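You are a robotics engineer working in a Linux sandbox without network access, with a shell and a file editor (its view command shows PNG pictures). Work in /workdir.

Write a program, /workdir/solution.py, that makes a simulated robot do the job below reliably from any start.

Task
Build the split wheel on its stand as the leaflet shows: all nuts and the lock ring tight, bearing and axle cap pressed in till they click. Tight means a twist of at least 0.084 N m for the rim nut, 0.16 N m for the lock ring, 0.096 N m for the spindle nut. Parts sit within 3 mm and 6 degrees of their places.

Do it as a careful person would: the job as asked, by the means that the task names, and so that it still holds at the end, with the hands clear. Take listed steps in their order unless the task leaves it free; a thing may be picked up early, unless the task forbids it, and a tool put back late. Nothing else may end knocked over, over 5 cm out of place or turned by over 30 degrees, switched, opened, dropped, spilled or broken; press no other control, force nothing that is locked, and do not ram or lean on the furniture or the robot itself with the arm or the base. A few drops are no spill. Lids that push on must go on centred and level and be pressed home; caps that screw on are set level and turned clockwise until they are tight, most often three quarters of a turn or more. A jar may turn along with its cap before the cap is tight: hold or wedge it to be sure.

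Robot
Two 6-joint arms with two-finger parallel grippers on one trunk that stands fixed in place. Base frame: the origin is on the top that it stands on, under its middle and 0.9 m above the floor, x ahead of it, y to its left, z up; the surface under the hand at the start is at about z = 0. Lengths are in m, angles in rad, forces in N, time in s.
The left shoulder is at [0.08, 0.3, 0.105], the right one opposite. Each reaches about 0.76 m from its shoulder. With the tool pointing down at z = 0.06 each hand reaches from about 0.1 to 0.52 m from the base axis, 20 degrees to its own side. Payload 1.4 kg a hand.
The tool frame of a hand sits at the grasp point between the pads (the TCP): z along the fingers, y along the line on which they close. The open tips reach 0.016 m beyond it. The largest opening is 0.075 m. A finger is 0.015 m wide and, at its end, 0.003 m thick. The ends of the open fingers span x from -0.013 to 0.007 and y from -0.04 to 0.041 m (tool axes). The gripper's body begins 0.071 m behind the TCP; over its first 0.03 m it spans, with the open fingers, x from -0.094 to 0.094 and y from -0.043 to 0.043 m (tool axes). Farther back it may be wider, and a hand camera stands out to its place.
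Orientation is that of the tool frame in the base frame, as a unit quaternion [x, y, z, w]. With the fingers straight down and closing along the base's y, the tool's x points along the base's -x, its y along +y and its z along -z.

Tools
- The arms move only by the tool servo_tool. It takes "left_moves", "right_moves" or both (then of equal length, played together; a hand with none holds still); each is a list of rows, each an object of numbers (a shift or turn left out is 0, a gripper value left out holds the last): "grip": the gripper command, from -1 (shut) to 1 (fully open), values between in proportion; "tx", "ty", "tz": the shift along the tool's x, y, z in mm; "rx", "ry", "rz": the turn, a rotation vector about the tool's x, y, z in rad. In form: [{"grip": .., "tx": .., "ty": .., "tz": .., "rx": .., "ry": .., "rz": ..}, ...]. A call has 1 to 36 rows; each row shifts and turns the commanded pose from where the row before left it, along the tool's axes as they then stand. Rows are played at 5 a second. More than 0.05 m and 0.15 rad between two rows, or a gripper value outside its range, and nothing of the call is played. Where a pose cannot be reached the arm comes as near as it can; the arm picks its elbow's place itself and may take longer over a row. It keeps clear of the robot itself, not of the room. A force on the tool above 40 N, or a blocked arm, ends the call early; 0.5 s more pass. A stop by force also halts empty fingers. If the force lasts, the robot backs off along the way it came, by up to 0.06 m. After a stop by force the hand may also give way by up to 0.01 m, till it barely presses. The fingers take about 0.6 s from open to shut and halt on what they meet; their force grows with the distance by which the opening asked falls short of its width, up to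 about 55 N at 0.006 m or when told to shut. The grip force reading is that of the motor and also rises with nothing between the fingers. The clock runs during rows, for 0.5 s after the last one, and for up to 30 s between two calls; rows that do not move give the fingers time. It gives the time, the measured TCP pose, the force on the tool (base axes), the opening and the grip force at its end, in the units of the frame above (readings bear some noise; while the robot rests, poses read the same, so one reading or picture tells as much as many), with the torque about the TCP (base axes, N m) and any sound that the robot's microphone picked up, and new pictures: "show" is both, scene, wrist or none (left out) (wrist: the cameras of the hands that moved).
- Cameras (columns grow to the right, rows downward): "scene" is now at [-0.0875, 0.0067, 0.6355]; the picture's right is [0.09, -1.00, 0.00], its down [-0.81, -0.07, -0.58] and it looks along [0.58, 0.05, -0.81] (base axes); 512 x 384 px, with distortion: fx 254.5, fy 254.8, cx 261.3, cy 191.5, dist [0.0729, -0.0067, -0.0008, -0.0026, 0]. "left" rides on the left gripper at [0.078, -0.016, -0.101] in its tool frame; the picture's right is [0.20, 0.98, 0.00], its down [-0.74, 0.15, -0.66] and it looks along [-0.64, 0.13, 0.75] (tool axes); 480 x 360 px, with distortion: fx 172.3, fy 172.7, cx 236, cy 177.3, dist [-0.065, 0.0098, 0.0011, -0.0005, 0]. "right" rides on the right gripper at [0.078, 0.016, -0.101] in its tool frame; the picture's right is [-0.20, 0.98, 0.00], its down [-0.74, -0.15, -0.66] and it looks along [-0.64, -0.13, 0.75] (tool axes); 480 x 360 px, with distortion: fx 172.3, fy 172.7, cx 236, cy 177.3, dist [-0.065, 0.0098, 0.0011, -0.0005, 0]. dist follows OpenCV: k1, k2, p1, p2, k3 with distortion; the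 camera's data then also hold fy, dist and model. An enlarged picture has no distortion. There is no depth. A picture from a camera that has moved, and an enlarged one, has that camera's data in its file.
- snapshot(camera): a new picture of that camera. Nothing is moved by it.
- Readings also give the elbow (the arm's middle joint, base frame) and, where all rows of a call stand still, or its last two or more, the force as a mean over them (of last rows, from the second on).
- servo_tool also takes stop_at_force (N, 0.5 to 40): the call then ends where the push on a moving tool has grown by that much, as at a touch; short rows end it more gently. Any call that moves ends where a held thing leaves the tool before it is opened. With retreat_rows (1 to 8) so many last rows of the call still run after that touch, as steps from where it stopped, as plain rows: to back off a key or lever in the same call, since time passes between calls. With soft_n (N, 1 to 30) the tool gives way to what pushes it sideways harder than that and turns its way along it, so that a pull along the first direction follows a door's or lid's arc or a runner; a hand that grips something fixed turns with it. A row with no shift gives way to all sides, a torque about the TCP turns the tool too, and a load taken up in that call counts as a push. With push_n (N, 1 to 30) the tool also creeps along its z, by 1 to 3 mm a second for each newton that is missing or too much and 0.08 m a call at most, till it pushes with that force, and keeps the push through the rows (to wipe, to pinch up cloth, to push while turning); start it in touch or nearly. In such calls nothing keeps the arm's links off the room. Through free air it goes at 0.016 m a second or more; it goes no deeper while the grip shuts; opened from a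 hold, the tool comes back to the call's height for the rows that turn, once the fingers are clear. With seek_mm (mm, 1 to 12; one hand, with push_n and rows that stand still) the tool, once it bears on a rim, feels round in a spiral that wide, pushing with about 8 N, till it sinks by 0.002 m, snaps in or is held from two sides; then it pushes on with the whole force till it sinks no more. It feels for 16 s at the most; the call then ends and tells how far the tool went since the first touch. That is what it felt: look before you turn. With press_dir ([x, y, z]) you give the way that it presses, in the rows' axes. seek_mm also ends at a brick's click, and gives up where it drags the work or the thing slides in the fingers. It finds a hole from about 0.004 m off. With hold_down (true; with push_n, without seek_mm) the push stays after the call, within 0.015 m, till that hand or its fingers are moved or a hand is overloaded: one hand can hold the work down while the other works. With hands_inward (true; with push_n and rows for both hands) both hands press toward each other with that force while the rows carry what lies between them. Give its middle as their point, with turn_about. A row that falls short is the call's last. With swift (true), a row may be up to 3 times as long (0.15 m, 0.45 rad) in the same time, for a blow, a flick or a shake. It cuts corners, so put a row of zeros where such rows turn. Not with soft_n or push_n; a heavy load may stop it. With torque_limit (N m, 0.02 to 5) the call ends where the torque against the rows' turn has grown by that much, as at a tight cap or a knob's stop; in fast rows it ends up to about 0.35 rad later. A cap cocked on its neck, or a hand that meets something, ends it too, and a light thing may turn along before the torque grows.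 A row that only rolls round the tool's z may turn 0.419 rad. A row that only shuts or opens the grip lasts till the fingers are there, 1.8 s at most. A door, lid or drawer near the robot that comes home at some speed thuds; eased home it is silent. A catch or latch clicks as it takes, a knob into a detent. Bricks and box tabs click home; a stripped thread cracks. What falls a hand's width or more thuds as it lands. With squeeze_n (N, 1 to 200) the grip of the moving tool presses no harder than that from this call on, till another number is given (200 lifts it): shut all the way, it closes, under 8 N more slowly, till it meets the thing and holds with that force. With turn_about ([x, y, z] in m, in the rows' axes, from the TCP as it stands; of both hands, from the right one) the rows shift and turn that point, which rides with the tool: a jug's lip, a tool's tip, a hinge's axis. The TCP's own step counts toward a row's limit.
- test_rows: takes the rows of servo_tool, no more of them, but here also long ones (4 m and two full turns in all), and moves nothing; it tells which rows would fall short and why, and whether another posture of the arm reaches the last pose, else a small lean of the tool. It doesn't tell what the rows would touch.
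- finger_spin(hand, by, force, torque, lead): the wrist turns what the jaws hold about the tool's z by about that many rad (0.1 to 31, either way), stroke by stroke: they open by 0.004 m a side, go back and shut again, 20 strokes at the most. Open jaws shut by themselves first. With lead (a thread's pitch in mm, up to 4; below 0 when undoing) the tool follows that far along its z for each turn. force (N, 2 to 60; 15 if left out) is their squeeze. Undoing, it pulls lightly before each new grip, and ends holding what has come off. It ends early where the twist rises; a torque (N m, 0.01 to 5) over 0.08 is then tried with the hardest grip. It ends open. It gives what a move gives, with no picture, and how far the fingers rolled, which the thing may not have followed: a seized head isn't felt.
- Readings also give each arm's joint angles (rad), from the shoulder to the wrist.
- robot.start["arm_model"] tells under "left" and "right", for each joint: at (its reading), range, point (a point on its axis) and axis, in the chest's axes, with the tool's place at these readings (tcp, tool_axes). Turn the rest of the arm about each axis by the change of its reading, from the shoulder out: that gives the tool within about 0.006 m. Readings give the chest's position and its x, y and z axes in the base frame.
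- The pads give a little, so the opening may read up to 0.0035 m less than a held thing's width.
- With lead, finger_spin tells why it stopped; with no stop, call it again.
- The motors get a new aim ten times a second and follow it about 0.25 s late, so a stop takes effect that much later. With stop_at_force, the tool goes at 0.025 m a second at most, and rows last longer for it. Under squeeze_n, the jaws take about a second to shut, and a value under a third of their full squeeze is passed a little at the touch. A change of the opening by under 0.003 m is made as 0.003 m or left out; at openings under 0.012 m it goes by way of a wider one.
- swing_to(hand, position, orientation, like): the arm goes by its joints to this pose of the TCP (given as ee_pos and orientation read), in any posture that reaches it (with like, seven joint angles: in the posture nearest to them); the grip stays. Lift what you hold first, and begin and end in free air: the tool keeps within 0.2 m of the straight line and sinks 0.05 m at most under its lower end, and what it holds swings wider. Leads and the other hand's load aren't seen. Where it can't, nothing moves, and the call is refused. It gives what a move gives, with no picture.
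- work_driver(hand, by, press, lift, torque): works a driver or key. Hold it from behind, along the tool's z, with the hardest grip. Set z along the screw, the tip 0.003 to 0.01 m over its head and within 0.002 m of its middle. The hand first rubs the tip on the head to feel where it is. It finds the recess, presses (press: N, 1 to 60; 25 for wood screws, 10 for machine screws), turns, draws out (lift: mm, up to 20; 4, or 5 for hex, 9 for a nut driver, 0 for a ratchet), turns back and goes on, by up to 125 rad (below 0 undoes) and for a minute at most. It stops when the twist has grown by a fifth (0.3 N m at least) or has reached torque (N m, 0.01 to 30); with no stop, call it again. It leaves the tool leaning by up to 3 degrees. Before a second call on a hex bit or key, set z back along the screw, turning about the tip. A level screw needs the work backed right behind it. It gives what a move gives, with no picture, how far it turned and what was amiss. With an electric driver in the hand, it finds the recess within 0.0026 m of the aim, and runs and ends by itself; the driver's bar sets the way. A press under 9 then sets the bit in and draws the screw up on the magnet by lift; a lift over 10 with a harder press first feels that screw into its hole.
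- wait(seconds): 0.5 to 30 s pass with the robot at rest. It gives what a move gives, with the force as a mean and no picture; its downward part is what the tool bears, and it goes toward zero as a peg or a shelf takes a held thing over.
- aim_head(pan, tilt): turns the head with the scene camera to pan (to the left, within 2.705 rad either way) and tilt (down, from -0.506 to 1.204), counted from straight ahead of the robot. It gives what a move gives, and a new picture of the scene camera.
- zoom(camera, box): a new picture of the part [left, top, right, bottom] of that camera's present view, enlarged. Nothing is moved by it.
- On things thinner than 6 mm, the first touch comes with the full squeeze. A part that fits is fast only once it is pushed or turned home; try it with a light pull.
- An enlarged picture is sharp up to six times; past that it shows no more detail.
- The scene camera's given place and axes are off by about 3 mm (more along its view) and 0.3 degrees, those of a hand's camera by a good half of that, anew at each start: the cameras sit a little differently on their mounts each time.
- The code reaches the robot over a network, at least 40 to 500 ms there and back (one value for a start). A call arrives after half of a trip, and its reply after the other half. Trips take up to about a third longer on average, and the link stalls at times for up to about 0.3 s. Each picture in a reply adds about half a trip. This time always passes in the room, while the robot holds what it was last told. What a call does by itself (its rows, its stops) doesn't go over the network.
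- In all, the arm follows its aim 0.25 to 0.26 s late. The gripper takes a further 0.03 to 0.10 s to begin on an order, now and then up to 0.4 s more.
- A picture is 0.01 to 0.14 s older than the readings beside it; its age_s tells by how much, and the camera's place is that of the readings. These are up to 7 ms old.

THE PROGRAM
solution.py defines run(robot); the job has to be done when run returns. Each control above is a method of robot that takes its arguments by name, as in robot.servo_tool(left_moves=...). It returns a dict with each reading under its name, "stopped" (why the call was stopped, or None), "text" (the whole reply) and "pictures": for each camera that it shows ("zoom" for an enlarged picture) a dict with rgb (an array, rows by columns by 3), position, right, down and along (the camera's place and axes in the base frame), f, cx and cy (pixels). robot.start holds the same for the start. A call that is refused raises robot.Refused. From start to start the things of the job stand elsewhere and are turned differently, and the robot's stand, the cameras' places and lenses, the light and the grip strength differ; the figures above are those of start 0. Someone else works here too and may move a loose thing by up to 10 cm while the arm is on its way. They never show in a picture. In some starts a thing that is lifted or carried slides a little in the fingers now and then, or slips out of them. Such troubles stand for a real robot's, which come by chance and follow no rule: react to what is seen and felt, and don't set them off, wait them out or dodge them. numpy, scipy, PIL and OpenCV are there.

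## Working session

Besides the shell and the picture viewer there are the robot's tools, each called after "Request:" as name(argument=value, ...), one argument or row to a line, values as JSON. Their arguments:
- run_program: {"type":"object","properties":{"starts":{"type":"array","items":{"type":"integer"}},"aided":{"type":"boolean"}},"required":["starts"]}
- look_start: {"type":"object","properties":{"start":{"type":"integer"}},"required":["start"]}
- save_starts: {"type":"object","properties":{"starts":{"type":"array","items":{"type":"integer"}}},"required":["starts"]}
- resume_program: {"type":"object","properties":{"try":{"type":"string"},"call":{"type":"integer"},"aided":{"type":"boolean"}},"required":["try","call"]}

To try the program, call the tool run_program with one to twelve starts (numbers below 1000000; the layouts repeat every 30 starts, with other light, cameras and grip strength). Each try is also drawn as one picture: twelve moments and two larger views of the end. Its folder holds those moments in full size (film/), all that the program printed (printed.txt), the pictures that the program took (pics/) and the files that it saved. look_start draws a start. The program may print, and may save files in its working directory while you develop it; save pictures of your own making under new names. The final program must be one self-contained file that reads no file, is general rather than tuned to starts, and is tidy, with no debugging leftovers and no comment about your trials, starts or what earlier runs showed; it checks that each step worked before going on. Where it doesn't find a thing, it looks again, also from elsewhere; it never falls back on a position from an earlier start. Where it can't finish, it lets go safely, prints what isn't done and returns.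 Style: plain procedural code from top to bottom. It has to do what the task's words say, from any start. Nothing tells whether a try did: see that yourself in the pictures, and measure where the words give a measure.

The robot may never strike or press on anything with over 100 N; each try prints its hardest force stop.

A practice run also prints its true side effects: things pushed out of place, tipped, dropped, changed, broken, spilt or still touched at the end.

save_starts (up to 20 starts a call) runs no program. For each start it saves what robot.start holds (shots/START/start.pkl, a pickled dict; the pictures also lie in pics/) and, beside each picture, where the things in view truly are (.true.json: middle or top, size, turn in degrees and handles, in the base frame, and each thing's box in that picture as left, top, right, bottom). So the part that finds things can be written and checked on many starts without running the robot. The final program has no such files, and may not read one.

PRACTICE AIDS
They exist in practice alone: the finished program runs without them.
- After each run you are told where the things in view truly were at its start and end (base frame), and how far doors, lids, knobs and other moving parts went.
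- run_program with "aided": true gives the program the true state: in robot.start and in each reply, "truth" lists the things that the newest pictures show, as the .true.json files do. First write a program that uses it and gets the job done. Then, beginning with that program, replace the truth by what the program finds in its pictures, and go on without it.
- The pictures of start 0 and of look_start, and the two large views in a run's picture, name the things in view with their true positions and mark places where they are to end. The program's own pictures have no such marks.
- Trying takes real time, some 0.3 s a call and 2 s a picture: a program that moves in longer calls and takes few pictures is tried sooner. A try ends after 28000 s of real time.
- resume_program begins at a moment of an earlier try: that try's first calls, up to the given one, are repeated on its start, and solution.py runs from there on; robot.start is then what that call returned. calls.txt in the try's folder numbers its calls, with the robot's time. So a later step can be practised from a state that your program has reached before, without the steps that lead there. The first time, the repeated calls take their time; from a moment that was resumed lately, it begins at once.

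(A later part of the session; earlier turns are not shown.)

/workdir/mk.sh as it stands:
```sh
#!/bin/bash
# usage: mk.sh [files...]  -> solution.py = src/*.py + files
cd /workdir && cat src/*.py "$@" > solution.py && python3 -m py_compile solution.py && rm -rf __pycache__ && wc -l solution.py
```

```bash
cd /workdir; cat src/g_plan.py; cat src/h_work.py
```

```text
# ---------------------------------------------------------------- choosing grasps

YAW_STEP = 15 * DEG
YAWS = np.arange(24) * YAW_STEP
DRAWN_BACK = pose(-40 * MM * UP)


def grasp_pose(kind, yaw, pitch, side=1):
    """The tool's pose in the part's frame."""
    T = pointing_down((0, 0, 0), 0, pitch)
    T[:3, 3] = (-carried(T, PINCH[None])[0, 0], side * GRASPS[kind].get("aside", 0) * MM,
                GRASPS[kind]["tips"] * MM - carried(T, finger_ends(0))[:, 2].min())
    return about_z(yaw) @ T


def opening_for(kind, spare):
    return min((GRASPS[kind]["across"] + spare) * MM, OPENING)


def hover_height(part):
    return 22 * MM + max(height_of(part.kind) - GRASPS[part.kind]["tips"] * MM - 8 * MM, 0)


def grasps_on(world, part, pitch, side):
    """For each of the yaws: the tool's pose on the part, whether the part can be held so, and whether the
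    fingertips have to feel for the floor. A part that has fallen over is taken across its middle."""
    kind, frame, axis = part.kind, part.pose, part.pose[:3, 2]
    every = 4 if has_flats(kind) else 1
    if lean(part.pose) > 30 * DEG:
        foot = middle_of(kind, part.pose) - (GRASPS[kind]["tips"] + 4) * MM * UP
        frame = pose(foot, np.arctan2(axis[1], axis[0]) * UP)
        every = 12 if lean(part.pose) < 150 * DEG else 1
    poses = frame @ np.array([grasp_pose(kind, yaw, pitch, side) for yaw in YAWS])
    ends = carried(poses, np.vstack([finger_ends(opening_for(kind, spare)) for spare in (2, 8, 14)]))
    short = np.maximum(floor_under(world, ends) - ends[..., 2], 0).max(1)
    poses[:, 2, 3] += short
    feels = short > 0.2 * MM
    return poses, (np.arange(24) % every == 0) & (short < 3.2 * MM) & ~(feels & (abs(pitch) > 11 * DEG)), feels


def pose_costs(world, arm, poses, rise, width, ignore, allowed=True):
    """What it costs to come down by rise to each of the tool poses; infinite where that can't be done."""
    costs = np.where(allowed, np.zeros(len(poses)), np.inf)
    for height in (0, 4 * MM, rise / 2, rise):
        open_to = np.isfinite(costs)
        if not open_to.any():
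            break
        q, room = joints_for(arm, raised(poses[open_to], height))
        gap, reached = np.full(len(q), -1.0), room > (-0.08 if height else -0.04)
        if reached.any():
            gap[reached] = clearance(world, arm, q[reached], width, ignore)
        cost = np.exp(-room.clip(-0.1) / 0.06) + 0.05 * q[:, 5] ** 2 + (height > 0) * 6 * np.exp(-gap.clip(0) / 0.0025)
        costs[open_to] += np.where(gap > (2 * MM if height else -0.5 * MM), cost, np.inf)
    return costs


def view_costs(world, arm, poses, rise, width, ignore):
    """What it costs that things stand between the camera and the fingertips' goal, on the way down by rise."""
    spots, gaps = carried(poses, (TIP - 4 * MM) * UP[None]), []
    for height in (0, rise):
        eyes = carried(raised(poses, height), arm.mount[None, :3, 3])
        line = spots + np.linspace(0, 1, 30)[:, None] * (eyes - spots)
        between_fingers = length((line - spots)[..., :2]) < width / 2 + 5 * MM
        gaps.append(part_distance(standing(world, ignore), np.where(between_fingers[..., None], eyes, line)))
    return 10 * np.clip((5 * MM - np.min(gaps, 0)) / (6 * MM), 0, 1)


def nearest_arm(world, point):
    return min(world.arms, key=lambda arm: length(arm.points[0] - point))


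def change_cost(world, arm):
    return (arm is not world.arm) + (not arm.calibrated)


def ways_to_take(world, part, pitches):
    """Yields for each pitch, arm and side that will do: the grasps of all yaws in the part's frame, and their costs."""
    for pitch in np.array(pitches) * DEG:
        for side in (1, -1) if "aside" in GRASPS[part.kind] else (1,):
            poses, allowed, feels = grasps_on(world, part, pitch, side)
            for arm in world.arms:
                descent = (world, arm, poses, hover_height(part), opening_for(part.kind, 14), [part])
                costs = pose_costs(*descent, allowed)
                if np.isfinite(costs).any():
                    yield Thing(arm=arm, pitch=pitch, grasps=inverse(part.pose) @ poses, feels=feels,
                                costs=costs + view_costs(*descent) + change_cost(world, arm))


def better_plan(best, way, costs):
    k = np.argmin(costs)
    if costs[k] >= (best.cost if best else np.inf):
        return best
    return Thing(cost=costs[k], arm=way.arm, grasp=way.grasps[k], feels=way.feels[k])


def over_sweep(costs, steps):
    """The worst of the costs met in turning clockwise from each yaw by so many steps."""
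    return np.max([np.roll(costs, k) for k in range(steps + 1)], 0)


def place_costs(world, arm, part, place, grasp, spare=0.0):
    """For each of the yaws, what it costs to set the part on its place with this grasp, and to start its thread."""
    height = max(place.drop, place.rest) + spare
    poses = np.array([raised(place.pose, height) @ about_z(yaw) @ grasp for yaw in YAWS])
    descent = (world, arm, poses, place.rise - height, opening_for(part.kind, 7), [part])
    return over_sweep(pose_costs(*descent) + view_costs(*descent), round(place.first_turn / YAW_STEP))


def plan_carry(world, part, place):
    """The best arm and grasp to bring a part that stands upright to its place; or None."""
    best, turns = None, np.arange(0, 24, round(place.period / YAW_STEP))
    for way in ways_to_take(world, part, (0, 10, 16, 22, 28, 35, 42)):
        if 4 * way.pitch + way.costs.min() < (best.cost if best else np.inf):
            k = np.argmin(way.costs)
            put = np.roll(place_costs(world, way.arm, part, place, way.grasps[k]), k)
            best = better_plan(best, way, way.costs + 4 * way.pitch + put[(np.arange(24)[:, None] + turns) % 24].min(1))
    return best


def plan_goal(world, arm, place):
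    """The pose on its place that is best for the part as it is now held."""
    costs = place_costs(world, arm, arm.held, place, inverse(arm.grip), 2.5 * MM)[::round(place.period / YAW_STEP)]
    if not np.isfinite(costs).any():
        raise Setback("its place can't be reached with this grip")
    return place.pose @ about_z(np.argmin(costs) * place.period)


def plan_lift(world, part):
    """The best arm and grasp to lift a part, however it lies, so that it can be stood up; or None."""
    best = None
    for way in ways_to_take(world, part, (0, 10, -10, 20, -20, 28, -28, 35, -35, 42)):
        down = -way.grasps[:, 2, 2]
        slant = np.arccos(np.clip(down if "sided" in SHAPES[part.kind] else np.abs(down), -1, 1))
        best = better_plan(best, way, way.costs + 25 * slant)
    return best


def free_spots(world, arm):
    """Some places on the board with room for the held part and the fingers, and what each costs.

    They should be in easy reach of this arm and of the arm that is nearest to the wheel.
    """
    kind = arm.held.kind
    reach = np.maximum(BOARD_SIZE[:2] / 2 - radius_of(kind) - 20 * MM, MM)
    spots = carried(world.board.pose, grid_of(*[np.arange(-r, r, 0.006) for r in reach]) + BOARD_SIZE[2] / 2 * UP)
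    from_hub = length((spots - world.hub.pose[:3, 3])[:, :2])
    room = [length((spots - part.pose[:3, 3])[:, :2]) - radius_of(part.kind) for part in standing(world)]
    room = np.min(room + [from_hub - radius_of("tyre") - 10 * MM], 0) - radius_of(kind)
    costs, best = 6 * from_hub - 200 * np.minimum(room, 25 * MM), []
    for user in (arm, nearest_arm(world, world.hub.pose[:3, 3])):
        costs += 30 * np.maximum(length((spots - user.points[0])[:, :2]) - 0.42, 0)
    for k in np.argsort(costs):
        if len(best) < 6 and room[k] > MM and all(length(spots[k] - spots[other]) > 0.04 for other in best):
            best.append(k)
    if not best:
        raise Setback("there is no room to put it down")
    return spots[best], costs[best]


def plan_rest(world, arm):
    """The pose in which to let the held part go on a free spot, as nearly upright as the arm allows."""
    kind = arm.held.kind
    if "sided" not in SHAPES[kind] and arm.grip[2, 2] > 0:
        arm.grip = arm.anchor = flipped(kind, arm.grip)
    grasp, (spots, spot_costs) = inverse(arm.grip), free_spots(world, arm)
    for tilt in np.arange(0, 125, 5) * DEG:
        T = pose(turn=tilt * unit(np.cross(grasp[:3, 2], -UP)))
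        lowest = np.vstack([carried(T, surface_points(kind)), carried(T @ grasp, finger_ends(arm.width))])[:, 2].min()
        rests = np.array([pose(spot + (0.3 * MM - lowest) * UP, yaw * UP) @ T for spot in spots for yaw in YAWS])
        costs = pose_costs(world, arm, rests @ grasp, 25 * MM, opening_for(kind, 7), []) + spot_costs.repeat(len(YAWS))
        for rest in rests[np.argsort(costs)[:np.isfinite(costs).sum()]][:12:3]:
            if find_route(world, arm, raised(rest, 25 * MM) @ grasp, arm.width) is not None:
                return rest
    raise Setback("there is no room to put it down")


def way_out(world, part, way):
    """How far to push the part along a level way for more room, and how hemmed in it is then, as a share of now."""
    body, others = carried(part.pose, surface_points(part.kind)), standing(world, [part])
    shifts = np.arange(0, 0.11, 0.005)[:, None] * way
    spots = body.mean(0) + shifts
    gaps = [length((spots - other.pose[:3, 3])[:, :2]) - radius_of(other.kind) for other in others]
    gaps += [box_distance(world.leaflet, spots) - 15 * MM]
    crowding = np.exp((radius_of(part.kind) - np.array(gaps)) / (15 * MM)).sum(0) + 7 * length(shifts)
    touch, floors = part_distance(others, body + shifts[:, None]), floor_under(world, spots + 8 * MM * way - UP)
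    blocked = np.cumsum((touch < min(touch[0], 2 * MM) - 0.3 * MM) | (floors != floors[0])) > 0
    k = np.argmin(np.where(blocked, np.inf, crowding))
    return shifts[k], crowding[k] / crowding[0]


def nudge_poses():
    """Poses of shut fingers, leaned in all ways, with their lowest corner at the origin; and what each lean costs."""
    leans = np.array([(roll, tilt, 0) for roll in range(-60, 61, 12) for tilt in range(-45, 46, 15)]) * DEG
    turns = np.array([pose(turn=turn) @ pointing_down((0, 0, 0), yaw, 0) for yaw in YAWS[::6] for turn in leans])
    ends = carried(turns, finger_ends(0))
    lowest = ends[..., 2:] < ends[..., 2:].min(1, keepdims=True) + MM
    turns[:, :3, 3] = -(ends * lowest).sum(1) / lowest.sum(1)
    return turns, np.tile(np.abs(leans) @ [2, 4, 0], 4)


def plan_nudge(world, part):
    """The best way for shut fingers to push a part from behind, or else to drag it by its top; or None.

    They come along their own axis to a start just over the floor or the top, and sink from there if they must touch it.
    """
    body, others, best = carried(part.pose, surface_points(part.kind)), standing(world, [part]), None
    middle, height = np.r_[body.mean(0)[:2], body[:, 2].min()], np.ptp(body[:, 2])
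    (turns, lean_costs), top = nudge_poses(), middle + height * UP
    hand = carried(turns, hand_points(0))
    front = np.where(hand[..., 2] < height, hand[..., 0], -np.inf).max(1, keepdims=True)
    ways = [(yaw, *way_out(world, part, about_z(yaw)[:3, 0])) for yaw in YAWS]
    for drags, (yaw, shift, crowding), arm in product((False, True), [w for w in ways if w[2] < 0.8], world.arms):
        way, starts = about_z(yaw)[:3, 0], pose((top if drags else middle) + 3 * MM * UP, yaw * UP) @ turns
        starts[:, :3, 3] -= 0 if drags else (((middle - body) @ way).max() + 4 * MM + front) * way
        ends, eyes = pose(shift + 4 * MM * way) @ starts, carried(starts @ DRAWN_BACK, arm.mount[None, :3, 3])
        blind = part_distance(others, top + np.linspace(0.05, 1, 30)[:, None] * (eyes - top)) < 0
        costs = 10 * crowding + lean_costs + change_cost(world, arm) + 6 * blind + 4 * drags
        least = best.cost if best else np.inf
        for poses in (starts, ends, (starts + ends) / 2, starts @ DRAWN_BACK, ends @ DRAWN_BACK):
            if (open_to := costs < least).any():
                q, room = joints_for(arm, poses[open_to])
                free = (room > 0.03) & (clearance(world, arm, q, 0, [part]) > 1.5 * MM)
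                costs[open_to] += np.where(free, np.exp(-room.clip(0) / 0.06), np.inf)
        k = np.argmin(costs)
        if costs[k] < least and find_route(world, arm, starts[k] @ DRAWN_BACK, arm.width) is not None:
            best = Thing(cost=costs[k], arm=arm, start=starts[k], shift=(ends - starts)[k, :3, 3], blind=blind[k],
                         sink=6 * MM if drags else 3.5 * MM * (height < 6 * MM))
    return best


def stroke_pose(place, height, yaw, pitch):
    """The tool's pose for turning a nut that is so high over its seat, with the fingertips clear of the seat."""
    return pose(place.pose[:3, 3] + max(height, 0.7 * MM) * UP) @ grasp_pose(place.kind, yaw, pitch)


def plan_strokes(world, nut, place):
    """The arm, the pitch and the yaws between which the nut is best turned, with one step to spare at each end."""
    best = None
    for pitch in np.array([0, 8, 16, 24]) * DEG:
        poses = np.array([stroke_pose(place, 1.5 * MM, yaw, pitch) for yaw in YAWS])
        for arm in world.arms:
            costs = pose_costs(world, arm, poses, place.rise, opening_for(nut.kind, 12), [nut])
            for steps in (12, 8, 4):
                total = over_sweep(costs, steps + 2) + 10 * pitch + 100 / steps + 5 * change_cost(world, arm)
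                if total.min() < (best.cost if best else np.inf):
                    first = YAWS[np.argmin(total)] - YAW_STEP
                    best = Thing(cost=total.min(), arm=arm, pitch=pitch, first=first, last=first - steps * YAW_STEP)
    if best is None:
        raise Setback("there is no room to turn it")
    return best


def plan_press(world, part, place):
    """The arm, and its tool's pose about the middle of the part's top, for pressing on it with the two fingertips."""
    best, least = None, np.inf
    for pitch in np.array([2, 6, 10, 15, 20, 26]) * DEG:
        T = pointing_down((0, 0, 0), 0, pitch)
        ends = carried(T, finger_ends(0))
        T[:3, 3] = -ends[np.argmin(ends[:, 2])] * [min(pitch / (6 * DEG), 1), 0, 1]
        poses = np.array([about_z(yaw) @ T for yaw in YAWS])
        for arm in world.arms:
            costs = pose_costs(world, arm, pose(top_of(part, place)) @ poses, 12 * MM, place.press,
                               [part] + [world.hub] * (place.press == 0))
            costs += 6 * pitch + 15 * length((place.pose[:3, 3] - arm.points[1])[:2]) + change_cost(world, arm) / 2
            if costs.min() < least:
                best, least = (arm, poses[np.argmin(costs)]), costs.min()
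    if best is None:
        raise Setback("there is no room to press it")
    return best


def top_of(part, place):
    return np.r_[place.pose[:2, 3], part.pose[2, 3] + height_of(part.kind)]


def height_over(T, place):
    return T[2, 3] - place.pose[2, 3]


# ---------------------------------------------------------------- getting ready and searching

def look_from_afar(world, arm, point, turn=0.0):
    """Looks about a point from a safe distance, with the wrist rolled by about that much. Returns the view."""
    sight = unit(TIP * UP - arm.mount[:3, 3])
    ways = np.array([(yaw, pitch * DEG, far) for yaw in YAWS for pitch in (0, 12, 24) for far in (0.11, 0.15)])
    poses = np.array([pointing_down(point, yaw, pitch) @ pose(-TIP * UP - far * sight) for yaw, pitch, far in ways])
    q, room = joints_for(arm, poses)
    usable = (room > 0.08) & (clearance(world, arm, q, arm.width) > 29 * MM)
    if not usable.any():
        raise Setback("there is no place to look from")
    costs = np.abs(q[:, 5] - turn) + ways @ [0, 0.5, 5]
    travel(world, arm, poses[np.argmin(np.where(usable, costs, np.inf))])
    view = look(world, arm, about=box_about(pose(point - 20 * MM * UP), 85 * MM, 30 * MM))
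    view.gain = arm.gain = colour_gain(world, view, arm.gain)
    return view


def call_up(world, arm):
    """Makes this arm the one at work: parks the other, and calibrates this one if that is still to do."""
    for other in world.arms:
        if other is not arm:
            park(world, other)
    world.arm, turns, good_looks = arm, [0.5, -0.5, 0, 1.1, -1.1], 0
    while not arm.calibrated:
        if not turns:
            raise Setback(f"the {arm.name} hand can't find its bearings")
        arm.mount_known = arm.mount_known or calibrate_mount(world, arm)
        good_looks += look_from_afar(world, arm, world.hub.pose[:3, 3] + 50 * MM * UP, turns.pop(0)).placed
        arm.calibrated = good_looks >= 2


def approach(world, arm, target, work, opening):
    """Takes an empty hand to a pose near its work, with a look from afar first where the arm is not well known."""
    call_up(world, arm)
    q = joints_for(arm, target)[0][0]
    if np.trace(tool_doubt(arm, q)[:3, :3]) > (4.5 * MM) ** 2:
        look_from_afar(world, arm, work[:3, 3], q[5])
    travel(world, arm, target, opening)


def search_views(world, part):
    """Yields views in which a lost part may show: from where the hand is, from the head, then from all round.

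    Where an earlier search for it ended in a mistake, the outlooks that it did not come to are taken first.
    """
    last = world.hub.pose[:3, 3] if part.pose is None else part.pose[:3, 3]
    if part.pose is not None and part.searched[-1:] != ["hand"] and not world.arm.parked:
        part.searched.append("hand")
        under = np.r_[last[:2], floor_under(world, last[None])]
        yield look(world, world.arm, about=box_about(pose(under), radius_of(part.kind) + 45 * MM, 20 * MM))
    round_the_wheel = [(0, 0, 0.05), (0.08, 0.08, 0), (0.08, -0.08, 0), (-0.09, 0, 0)]
    along_the_board = [(0, y, 0) for y in (0.16, -0.16, 0.3, -0.3)]
    points = sorted(world.hub.pose[:3, 3] + (round_the_wheel + along_the_board), key=lambda point: length(point - last))
    outlooks = ["head"] + [(*point, turn) for point in points for turn in (1.3, -1.3)]
    for outlook in sorted(outlooks, key=part.searched.count):
        part.searched.append(outlook)
        if outlook == "head":
            yield scene_view(world, 0)
        else:
            call_up(world, nearest_arm(world, outlook[:3]))
            yield look_from_afar(world, world.arm, np.array(outlook[:3]), outlook[3])


def locate(world, part, place):
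    """Looks for a lost part, also on its place, on its way down to it and on its pegs. Returns whether it was found."""
    nests = [raised(place.pose, height) for height in [place.rest, *place.gates]]
    nests += [raised(p.pose, shoulder_for(part.kind)) for p in world.parts if p.kind == SHAPES[part.kind].get("peg")]
    return any(find_part(world, view, part, nests) for view in search_views(world, part))


def see(world, arm, part, doubt, least=100):
    """Looks at a part, which counts as lost if it does not show."""
    if not look(world, arm, part, doubt, least=least).seen:
        part.state, part.misses = "lost", part.misses + [part.pose]
        raise Setback("it is not where it was")


def is_at(arm, T, tolerance):
    """Whether the tool is at the pose, within so many mm along its axes."""
    miss = difference(T, tool_pose(arm))
    return (np.abs(miss[:3] @ T[:3, :3]) < np.array(tolerance) * MM).all() and length(miss[3:]) < 4 * DEG


def home_in(world, arm, part, doubt, target, tolerance):
    """Moves the empty hand till a look at the part shows it at the pose target()."""
    for attempt in range(4):
        if part.state == "loose":
            see(world, arm, part, doubt)
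        else:
            look(world, arm, part, doubt)
        if is_at(arm, target(), tolerance) or attempt == 3:
            return
        trim(arm)
        move(world, arm, target(), run_up=(tool_pose(arm) - target())[2, 3] < 8 * MM)


# ---------------------------------------------------------------- picking and placing

def take(world, part, plan):
    """Picks the part up as planned."""
    arm, kind, planned, hover = plan.arm, part.kind, part.pose, hover_height(part)
    above, askew = raised(planned @ plan.grasp, hover), is_askew(planned)
    approach(world, arm, above, planned, opening_for(kind, 14))
    see(world, arm, part, doubt_of(part, 3, 0.3 + askew, 3 * askew, 6), least=160)
    if length((part.pose - planned)[:3, 3]) > 8 * MM:
        raise Setback("it has been moved")
    trim(arm)
    move(world, arm, part.pose @ plan.grasp)
    home_in(world, arm, part, doubt_of(part, 0.7, 0.2, askew, 2), lambda: part.pose @ plan.grasp, (2, 2.5, 1.5))
    if plan.feels:
        follow(world, arm, eased(arm.aim, raised(arm.aim, -3 * MM), 2 * MM))
    play(world, arm, [arm.aim], 0, squeeze_n=GRASPS[kind].get("squeeze", 200))
    if not -4 * MM < arm.width - GRASPS[kind]["across"] * MM < 2.5 * MM:
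        part.state = "lost"
        raise Setback("the fingers did not get hold of it")
    grip = inverse(plan.grasp)
    arm.grip = arm.anchor = nudged(grip, difference(inverse(tool_pose(arm)) @ part.pose, grip) * [1, 0, 1, 0, 1, 0])
    arm.held, part.state, part.misses, part.searched = part, "held", [], []
    move(world, arm, raised(tool_pose(arm), hover + 5 * MM), 6 * MM)
    trim(arm)
    height = held_pose(arm)[2, 3] - tool_pose(arm)[2, 3]
    look(world, arm)
    if plan.feels:
        correct_height(arm, tool_pose(arm)[2, 3] + height)


def let_go(world, arm, state, T):
    """Opens the fingers, so that the part comes to lie at the pose, and lifts them clear of it."""
    part, opening = arm.held, max(opening_for(arm.held.kind, 7), arm.width + 7 * MM)
    arm.held, arm.lead, part.state, part.pose = None, np.zeros(6), state, T
    part.doubt = doubt_of(part, 0.35, 0.3, 0.2, 1)
    move(world, arm, tool_pose(arm), opening=opening)
    if arm.width < opening - 3 * MM:
        play(world, arm, [arm.aim], opening)
    withdraw(world, arm)


def set_down(world, arm):
    """Stands the held part on a free spot of the board."""
    rest = plan_rest(world, arm)
    travel(world, arm, raised(rest, 25 * MM) @ inverse(arm.grip))
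    for height in (8 * MM, -1.5 * MM):
        look(world, arm, least=160)
        trim(arm)
        move(world, arm, raised(rest, height) @ inverse(arm.grip), 4 * MM)
    let_go(world, arm, "loose", pose(np.r_[held_pose(arm)[:2, 3], BOARD_SIZE[2]], heading(rest) * UP))


def nudge(world, part, plan):
    """Shifts a part that the fingers can't get round into the open. It then has to be found again."""
    arm, planned = plan.arm, part.pose

    def start():
        return pose((part.pose - planned)[:3, 3]) @ plan.start

    approach(world, arm, start() @ DRAWN_BACK, planned, 0)
    part.state = "lost" if plan.blind else "loose"
    home_in(world, arm, part, doubt_of(part, 2, 0.3, 0, 6), lambda: start() @ DRAWN_BACK, (2, 2, 2))
    trim(arm)
    try:
        move(world, arm, start(), 5 * MM)
        move(world, arm, raised(start(), -plan.sink))
        move(world, arm, pose(plan.shift - plan.sink * UP) @ start(), 5 * MM)
    finally:
        part.pose, part.state, part.searched = pose(plan.shift) @ part.pose, "lost", []
        move(world, arm, raised(tool_pose(arm), plan.sink / 2) @ DRAWN_BACK)


def turn_from(T, place):
    """How far a part in this pose is turned from how the leaflet shows it, where that matters."""
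    return wrapped(heading(T) - heading(place.pose), place.period) * (place.period > YAW_STEP)


def held_target(arm, place, height):
    """Where the held part is to be, this high over its place, with the tool turned as little as can be."""
    T = held_pose(arm)
    return raised(place.pose, height) @ about_z(heading(T) - heading(place.pose) - turn_from(T, place))


def miss_at(world, arm, place, height):
    """Looks at the held part over its place, and returns the step that would bring it to that height there."""
    beneath = box_about(raised(place.pose, height - 15 * MM), max(radius_of(place.kind), 20 * MM), 15 * MM)
    look(world, arm, about=beneath)
    return difference(held_target(arm, place, height), held_pose(arm))


def line_up(world, arm, place, height, tolerance):
    """Brings the held part over its place in free air, looking till it is there."""
    for attempt in range(5):
        miss, allowed = miss_at(world, arm, place, height), tolerance * (1 + attempt / 4)
        trim(arm)
        if attempt == 4 or (length(miss[:2]) < allowed and abs(miss[2]) < 2.5 * MM and length(miss[3:]) < 40 * allowed):
            return
        move(world, arm, held_target(arm, place, height) @ inverse(arm.grip), run_up=miss[2] > -8 * MM)


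def feel_round(world, arm, shift, radius):
    """Shifts the command and leads it round in a spiral, twisting the held part to and fro."""
    aims = []
    for k in range(1, 21):
        size, angle = radius * min(k / 10, 1, (20 - k) / 2), k * np.pi / 4
        step = shift * min(k / 3, 1) + size * np.r_[np.cos(angle), np.sin(angle), 0, 0, 0, 15 * np.sin(angle / 2)]
        aims.append(nudged(arm.aim @ arm.grip, step) @ inverse(arm.grip))
    follow(world, arm, aims)


def has_sunk(arm, miss, slack):
    """Whether the held part, which misses its aim by this step, is on the axis and within the slack of its height.

    Its distance from the camera is taken from where the line of sight passes that axis.
    """
    sight = sight_to_load(arm)
    left = miss[:3] - sight * (miss[:2] @ sight[:2]) / (sight[:2] @ sight[:2] + 0.15)
    return -left[2] < slack and length(left[:2]) < 2.5 * MM


def sink_to(world, arm, place, height, slack, radii):
    """Lowers the held part to a height, feeling for the way where it catches. Returns whether it came near enough."""
    move(world, arm, held_target(arm, place, height) @ inverse(arm.grip), 5 * MM)
    for radius in radii:
        miss = miss_at(world, arm, place, height)
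        if has_sunk(arm, miss, slack):
            return True
        feel_round(world, arm, np.r_[miss[:2], np.clip(-miss[2] - 4.5 * MM, -1.5 * MM, 3 * MM), miss[3:]], radius * MM)
    return has_sunk(arm, miss_at(world, arm, place, height), slack)


def thread_on(world, arm, place, gate):
    """Takes the held part down through a tight entry."""
    for attempt in range(4):
        line_up(world, arm, place, gate + 3.5 * MM, 0.8 * MM)
        if sink_to(world, arm, place, gate - 7 * MM, 3.7 * MM, [4 + attempt]):
            return
        correct_height(arm, place.pose[2, 3] + gate)
        move(world, arm, held_target(arm, place, gate + 9 * MM) @ inverse(arm.grip))
    raise Setback("it does not go on")


def deliver(world, arm, place):
    """Carries the held part to the wheel and lets it go on its place; a nut is first given a short turn."""
    place.clicks = world.clicks
    travel(world, arm, raised(plan_goal(world, arm, place), place.rise) @ inverse(arm.grip))
    if place.rise > place.gates[0] + 10 * MM:
        line_up(world, arm, place, place.rise, 2 * MM)
    for gate in place.gates:
        thread_on(world, arm, place, gate)
    height, slack = (place.drop, 4 * MM) if place.drop else (place.rest - 2.5 * MM, 5 * MM)
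    if place.gates[-1] - height > 9.5 * MM and not sink_to(world, arm, place, height, slack, [2.5, 4]):
        raise Setback("it does not go down to its place")
    if place.first_turn:
        start = raised(tool_pose(arm), -1.5 * MM)
        swing(world, arm, start, place, -place.first_turn, 0.14, torque_limit=place.twist)
    let_go(world, arm, "placed", held_target(arm, place, place.rest))


def sits(part, place):
    """Whether the part lies on its place, though it may still have to be screwed or pressed home."""
    off = (part.pose - place.pose)[:3, 3]
    return (length(off[:2]) < 2.5 * MM and -2.5 * MM < off[2] < place.rest + 2.5 * MM
            and max(lean(part.pose), abs(turn_from(part.pose, place))) < 5 * DEG)
```

```bash
cd /workdir; cat src/e_move.py; cat src/j_main.py
```

```text
# ---------------------------------------------------------------- keeping clear of things

def arm_balls(arm, chain, tool):
    """Centres and radii of balls that hold the camera, the wrist and the forearm."""
    stalk = np.linspace(arm.mount[:3, 3], np.array([-20, 0, -115]) * MM, 7)
    wrist = np.array([(-44, 0, z) for z in (-100, -130, -160, -185)]) * MM
    centres = [carried(tool, np.vstack([stalk, wrist])), carried(chain[3], arm.points[4:5]),
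               carried(chain[2], np.linspace(arm.points[2], arm.points[3], 5))]
    return np.concatenate(centres, 1), np.array([17] + [9] * 6 + [33] * 4 + [46] * 6) * MM


def box_distance(box, points):
    beyond = np.abs(carried(inverse(box.pose), points)) - box.size / 2
    return length(np.maximum(beyond, 0)) + np.minimum(beyond.max(-1), 0)


def upper_arm_distance(arm, chain, points):
    """How far rows of points lie from the upper arm in rows of postures."""
    shoulder, elbow = (carried(chain[1], arm.points[k:k + 1]) for k in (1, 2))
    bone = elbow - shoulder
    share = np.clip(((points - shoulder) * bone).sum(-1) / length(bone) ** 2, 0, 1)
    return length(points - shoulder - share[..., None] * bone) - (58 - 21 * share) * MM - arm.girth


def part_distance(parts, points, radii=0.0):
    """For each row of points, the distance of the nearest to any of the parts, up to 30 mm."""
    radii = np.broadcast_to(radii, points.shape[:2])
    gaps = np.full(points.shape[:2], 30 * MM)
    for kind, T in solids_of(parts):
        reach = radius_of(kind) + height_of(kind) * np.sin(lean(T)) + 30 * MM + radii
        near = (np.abs(points[..., 0] - T[0, 3]) < reach) & (np.abs(points[..., 1] - T[1, 3]) < reach)
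        gaps[near] = np.minimum(gaps[near], distance_to(kind, carried(inverse(T), points[near])) - radii[near])
    return gaps.min(1)


def floor_under(world, points):
    """The height of the table, the board or what is fixed or fitted on it, at each point or below it."""
    board = world.board
    over_board = (np.abs(carried(inverse(board.pose), points)[..., :2]) < board.size[:2] / 2).all(-1)
    floor = over_board * board.size[2]
    for kind, T in solids_of([part for part in world.parts if part.state in ("fixed", "placed")]):
        solid = section_of(kind) <= 0
        ends = (np.array([np.argmax(solid, 0), len(solid) - 1 - np.argmax(solid[::-1], 0)]) - 80) / 4000 + T[2, 3]
        cells = np.minimum(length(points[..., :2] - T[:2, 3]) * 4000, solid.shape[1] - 1).astype(int)
        bottom, top = (ends * solid.any(0))[:, cells]
        floor = np.maximum(floor, top * (points[..., 2] > bottom - 4 * MM))
    return floor


def load_of(arm):
    return carried(arm.grip, surface_points(arm.held.kind)) if arm.held else np.zeros((0, 3))


def clearance(world, arm, q, width, ignore=(), loaded=False):
    """How far the arm, if loaded with what it holds, stays from everything, for rows of joint angles."""
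    chain, tool = links(arm, q, arm.errors)
    hand = np.vstack([hand_points(width)] + [load_of(arm)] * loaded)
    balls, radii = arm_balls(arm, chain, tool)
    points, radii = np.concatenate([carried(tool, hand), balls], 1), np.r_[np.zeros(len(hand)), radii]
    table, trunk = points[..., 2], length(points[..., :2]) - 80 * MM
    fixed = np.minimum.reduce([table, trunk] + [box_distance(box, points) for box in world.boxes]) - radii
    own = (upper_arm_distance(arm, chain, points) - radii)[:, :-5]
    return np.minimum.reduce([fixed.min(1), own.min(1), part_distance(standing(world, ignore), points, radii)])


# ---------------------------------------------------------------- moving

def rows_through(start, aims, swift):
    """The poses that lead through the aims in steps that one row may make."""
    poses = [start]
    for aim in aims:
        before, step = poses[-1], difference(aim, poses[-1])
        count = int(max(length(step[:3]) / 0.048, length(step[3:]) / 0.145) / (3 if swift else 1)) + 1
        poses += [nudged(before, step * k / count) for k in range(1, count + 1)]
    return poses[1:]


def play(world, arm, aims, opening=None, **options):
    """Commands the poses, a row each. Returns why that ended early, or None."""
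    aims, arm.parked = rows_through(arm.aim, aims, options.get("swift")), False
    for first in range(0, len(aims), 36):
        batch, rows = aims[first:first + 36], []
        for before, after in zip([arm.aim] + batch, batch):
            step = difference(inverse(before) @ after, np.eye(4)) / [MM, MM, MM, 1, 1, 1]
            rows.append(dict(zip(("tx", "ty", "tz", "rx", "ry", "rz"), step.tolist())))
        if opening is not None:
            rows[0]["grip"] = float(np.clip(2 * opening / OPENING - 1, -1, 1))
        reply = ask(world, "servo_tool", **{arm.name + "_moves": rows}, **options)
        note_readings(arm, reply)
        stop = reply["stopped"] or ("the pose was out of reach" if "out of reach" in reply["text"] else None)
        arm.aim, arm.lead = (arm.reading, np.zeros(6)) if stop else (batch[-1], arm.lead)
        arm.girth += 8 * MM * ("meet the robot" in reply["text"])
        if arm.held and ("left the tool" in str(stop) or arm.width < 5 * MM):
            arm.held.pose, arm.held.state = held_pose(arm), "lost"
            arm.held = None
            raise Setback("it slipped out of the fingers")
        if stop:
            return stop
    return None


def follow(world, arm, aims, opening=None):
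    """As play, for a way on which nothing should stop the arm."""
    stop = play(world, arm, aims, opening)
    if stop:
        raise Setback(stop)


def within_reach(arm, T, margin=0.05):
    """Joint angles for the pose, leaned outward about the fingertips as far as the wrist needs; or None."""
    across, tips = unit(np.cross(T[:3, 3] - arm.points[0], UP)), carried(T, TIP * UP[None])[0]
    leans = np.r_[0:4:0.4, 4:50:4] * DEG
    q, room = joints_for(arm, turned_about(tips, leans[:, None] * across) @ T)
    return q[np.argmax(room > margin)] if (room > margin).any() else None


def joints_to(arm, target):
    """The joint angles that bring the tool to a true pose near the present one."""
    q = within_reach(arm, nudged(target, -arm.play), 0.015)
    if q is None:
        raise Setback("the pose is out of reach")
    return q


def aims_for(arm, q):
    return list(links(arm, np.clip(q + arm.lead, arm.limits[:, 0] + 0.005, arm.limits[:, 1] - 0.005))[1])


def eased(start, end, pace):
    """Poses along a straight line, at most pace apart and ever closer toward the end."""
    step = difference(end, start)
    whole = max(length(step[:3]), length(step[3:]) * pace / 0.1, 0.1 * MM)
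    left = np.r_[0, np.cumsum(np.minimum(0.7 * MM * 2.0 ** np.arange(200), pace))]
    return [nudged(start, step * (1 - rest / whole)) for rest in left[left < whole][::-1]]


def move(world, arm, target, pace=8 * MM, opening=None, run_up=False):
    """Takes the tool along a straight line to a true pose, at so much a row.

    A run-up first backs every joint off the same way, so that friction and play end the same each time.
    """
    q, aims = joints_to(arm, target), [arm.aim]
    if run_up:
        back = joint_steps(arm, *links(arm, q), np.r_[9 * MM * UP, 0, 0, 0][None])[0]
        back[[0, 4, 5]] = 0.9 * DEG
        aims += eased(arm.aim, aims_for(arm, q + back)[0], pace)
    follow(world, arm, aims[1:] + eased(aims[-1], aims_for(arm, q)[0], pace), opening)


def trim(arm):
    """Notes how far the command must lead the joints; for use in free air.

    An empty hand keeps close to its command, so there a large gap means that a stop has changed the command.
    """
    gap = difference(arm.aim, arm.reading)
    if not arm.held and (length(gap[:3]) > 9 * MM or length(gap[3:]) > 2.5 * DEG):
        arm.aim, gap = arm.reading, np.zeros(6)
    arm.lead = joint_steps(arm, *links(arm, arm.q), gap[None])[0]


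def withdraw(world, arm):
    """Lifts the hand straight up till it and its load are clear of everything."""
    targets = [raised(tool_pose(arm), height) for height in np.arange(16, 130, 8) * MM]
    reached = [(T, q) for T in targets if (q := within_reach(arm, T, 0.03)) is not None]
    if reached:
        gaps = clearance(world, arm, np.array([q for _, q in reached]), arm.width, loaded=True)
        move(world, arm, reached[np.argmax(np.minimum(gaps, 12 * MM))][0])


def lengths_along(arm, q):
    """The distance covered up to each row of joint angles, with 0.1 rad of turning counted as 33 mm."""
    tools = links(arm, q)[1]
    steps = difference(tools[1:], tools[:-1])
    return np.r_[0, np.cumsum(np.maximum(length(steps[:, :3]), 0.33 * length(steps[:, 3:])))]


def resampled(q, lengths, at):
    return np.stack([np.interp(at, lengths, column) for column in q.T], 1)


def paced(distance, pace):
    """How far to have gone after each row: speeding up to the pace, and slowing down toward the end."""
    steps = np.zeros(1)
    while steps.sum() <= distance:
        rows = np.arange(len(steps) + 1)
        steps = np.minimum(np.minimum(9 + 11 * rows, 3 + 8 * rows[::-1]) * MM, pace)
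    return np.cumsum(steps) * distance / steps.sum()


def way_up(arm, T, height):
    """Joint angles half way up from a pose to a height, and at that height ever nearer to the shoulder."""
    rise, inward = max(height - T[2, 3], 0) * UP, unit((arm.points[0] - T[:3, 3]) * [1, 1, 0])
    return [within_reach(arm, pose(share * rise + pull * inward) @ T)
            for share, pull in ((0.5, 0), (1, 0), (1, 0.05), (1, 0.1))]


def clearest(world, arm, ways, width):
    """Of ways through stops to one end: the shortest that keeps well clear, else the clearest; or None.

    Stops are joint angles, and so are the rows of the route that is returned.
    """
    routes = [np.vstack([np.linspace(a, b, 12) for a, b in zip([arm.q, *stops], stops)]) for stops in ways]
    best, least = None, -np.inf
    for q, lengths in sorted([(q, lengths_along(arm, q)) for q in routes], key=lambda route: route[1][-1]):
        q = resampled(q, lengths, np.r_[0, paced(lengths[-1], (40 if arm.held else 46) * MM)])
        lengths = lengths_along(arm, q)
        at = np.linspace(0, lengths[-1], int(lengths[-1] / (12 * MM)) + 2)
        gaps = clearance(world, arm, resampled(q, lengths, at), width, loaded=True)
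        needed = np.minimum.reduce([gaps[0] + 0.25 * at - 2 * MM, gaps[-1] + 0.25 * at[::-1] - 2 * MM,
                                    np.full(len(at), (16 if arm.calibrated else 28) * MM)])
        spare = (gaps - needed).min()
        if spare > 0:
            return q[1:]
        if spare > least + MM and gaps.min() > min(gaps[0], gaps[-1], 6 * MM) - 2 * MM:
            best, least = q[1:], spare
    return best


def find_route(world, arm, target, width):
    """The best of some arches to the target, or None.

    Longer ones pass over any loose part, wherever it may have been put meanwhile.
    """
    here, end, arches = tool_pose(arm), within_reach(arm, target, 0.03), []
    if end is None:
        return None
    for height in np.arange(0.085 if length((target - here)[:2, 3]) > 0.03 else 0.035, 0.28, 0.025):
        up, down = way_up(arm, here, height), way_up(arm, target, height)
        arches += [[up[0], up[k], down[k], down[0], end] for k in range(1, 4)]
    return clearest(world, arm, [stops for stops in arches if all(q is not None for q in stops)], width)


def travel(world, arm, target, opening=None):
    """Takes the tool through free air to a true pose; out of a tight spot, first back the way it came."""
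    route = find_route(world, arm, target, max(arm.width, opening or 0))
    if route is None and (back := clearest(world, arm, arm.ways_back, arm.width)) is not None:
        arm.ways_back = []
        follow(world, arm, aims_for(arm, back))
        route = find_route(world, arm, target, max(arm.width, opening or 0))
    if route is None:
        raise Setback("there is no free way for the arm")
    arm.play, arm.lead, arm.ways_back = np.zeros(6), arm.lead * bool(arm.held), [route[len(route) // 2:][::-1]]
    follow(world, arm, aims_for(arm, route), opening)


def pointing_down(position, yaw, pitch):
    """A tool pose. With a pitch the fingers point away from the camera's side."""
    return pose(position, yaw * UP) @ pose(turn=(0, np.pi - pitch, 0))


def park(world, arm):
    """Takes the hand out to its own side, away from the kit and out of the scene camera's view of it."""
    if not arm.parked:
        side = np.sign(arm.points[0, 1])
        travel(world, arm, pointing_down((0.17, 0.47 * side, 0.17), side, 0.15), OPENING)
        arm.parked = True


# ---------------------------------------------------------------- the job

def places_on(hub):
    """The leaflet's steps as places in the base frame; the studs are taken crosswise."""
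    places = []
    for step in STEPS:
        mm = {key: step.get(key, 0) * MM for key in ("seat", "rest", "drop", "pitch", "press")}
        top = (73.3 if step.get("studs") else 127) * MM
        for x, y in [STUDS[k] for k in (0, 2, 1, 3)] if step.get("studs") else [(0, 0)]:
            places.append(Thing(
                kind=step["kind"], pose=hub @ pose((x * MM, y * MM, mm["seat"])), rise=top + 6 * MM - mm["seat"],
                gates=[gate * MM - mm["seat"] for gate in step["gates"]], twist=step.get("twist"),
                period=YAW_STEP if "pitch" in step else max(period_of(step["kind"]), YAW_STEP),
                first_turn=60 * DEG * ("pitch" in step), pressed="press" in step, clicks=0, tries=0, remark="", **mm))
    return places


def back_off(world, arm):
    """Gets the hand clear after a setback, opening it first unless it holds a part."""
    try:
        if not arm.held:
            play(world, arm, [arm.aim], min(max(arm.width + 8 * MM, 25 * MM), OPENING))
        withdraw(world, arm)
        trim(arm)
    except TROUBLES as trouble:
        print(f"The {arm.name} hand could not back off: {trouble}.")


def relocate(world, part):
    """Lifts a part, however it lies, and stands it on a free spot.

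    One that is hemmed in is pushed into the open instead, or else freed of a neighbour.
    """
    def gap(other):
        return length((other.pose - part.pose)[:2, 3]) - radius_of(other.kind) - radius_of(part.kind)

    neighbours = [other for other in standing(world, [part]) if other.state == "loose" and gap(other) < 40 * MM]
    for chosen in [part] + sorted(neighbours, key=gap):
        if plan := plan_lift(world, chosen):
            take(world, chosen, plan)
            set_down(world, plan.arm)
            return
        if chosen is part and (plan := plan_nudge(world, part)):
            nudge(world, part, plan)
            return
    part.state, part.misses = "lost", part.misses + [part.pose]
    raise Setback("it can't be reached")


def fit_step(world, part, place):
    """Does the next thing that brings the part nearer to being fitted. Returns whether it now is."""
    if part.state == "loose" and sits(part, place):
        part.state = "placed"
    elif part.state == "loose":
        plan = plan_carry(world, part, place) if lean(part.pose) < 30 * DEG else None
        if plan:
            take(world, part, plan)
        else:
            relocate(world, part)
        place.tries = 0
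    elif part.state == "held" and place.tries < 2:
        place.tries += 1
        deliver(world, world.arm, place)
    elif part.state == "held":
        set_down(world, world.arm)
    else:
        if world.arm.parked:
            look_from_afar(world, world.arm, place.pose[:3, 3])
        see(world, world.arm, part, doubt_of(part, 0.5, 3, 1, 3))
        if not sits(part, place):
            part.state = "loose"
            raise Setback("it does not sit on its place")
        if place.pitch:
            screw_down(world, part, place)
        if place.pressed:
            press_home(world, part, place)
        return True
    return False


def clear_step(world, part, place):
    """Does the next thing that gets the part out of the tyre's way. Returns whether it now is."""
    if part.state == "held":
        set_down(world, world.arm)
    elif in_the_way(world, part):
        relocate(world, part)
    else:
        return True
    return False


def in_the_way(world, part):
    """Whether the part would be out of the fingers' reach under the tyre's bulge."""
    return length((part.pose - world.hub.pose)[:2, 3]) - radius_of(part.kind) < radius_of("tyre") + 8 * MM


def persist(world, step, part, place):
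    """Repeats a step till it is finished, recovering from setbacks and looking for the part when it is lost."""
    troubles = []
    for _ in range(40):
        try:
            if world.arm.held and world.arm.held is not part:
                set_down(world, world.arm)
            if part.state == "lost" and not locate(world, part, place):
                break
            if step(world, part, place):
                return
        except TROUBLES as trouble:
            print(f"Trouble with the {part.kind}: {trouble}.")
            back_off(world, world.arm)
            troubles.append(str(trouble))
            if troubles.count(str(trouble)) > 7:
                break
    raise Setback(f"the {part.kind} " + ("is nowhere to be seen" if part.state == "lost" else "could not be fitted"))


def put_away(world):
    """Puts down whatever is still held and takes the hands clear."""
    for arm in sorted(world.arms, key=lambda arm: arm.parked):
        for _ in range(3):
            try:
                if arm.held:
                    set_down(world, arm)
                park(world, arm)
            except TROUBLES as trouble:
                print(f"Trouble with the {arm.name} hand: {trouble}.")
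                back_off(world, arm)


def run(robot):
    todo = places_on(np.eye(4))
    kinds = ["hub"] + sorted((place.kind for place in todo), key=list(SHAPES).index)
    world = Thing(robot=robot, arms=[make_arm(robot.start, name) for name in ("left", "right")],
                  parts=[Thing(kind=kind, pose=None, state="lost", misses=[], searched=[]) for kind in kinds],
                  boxes=[], scene_error=np.eye(4), scene_gain=1.0, clicks=0)
    world.hub, world.arm = world.parts[0], world.arms[0]
    try:
        survey(world)
        todo = places_on(world.hub.pose)
        call_up(world, nearest_arm(world, world.hub.pose[:3, 3]))
        for part in [part for part in world.parts if part.state == "loose" and in_the_way(world, part)]:
            persist(world, clear_step, part, next(place for place in todo if place.kind == part.kind))
        while todo:
            place = todo[0]
            place.clicks = world.clicks
            spares = [part for part in world.parts if part.kind == place.kind and part.state != "placed"]
            persist(world, fit_step, min(spares, key=lambda part: part.state == "lost"), place)
            print(f"Fitted the {place.kind}{place.remark}.")
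            todo.pop(0)
    except TROUBLES as trouble:
        print(f"Stopped: {trouble}. Not done: {', '.join(place.kind for place in todo)}.")
    put_away(world)
```

```bash
cd /workdir; ./mk.sh devtail.py exp8.py
```

```text
2427 solution.py
```

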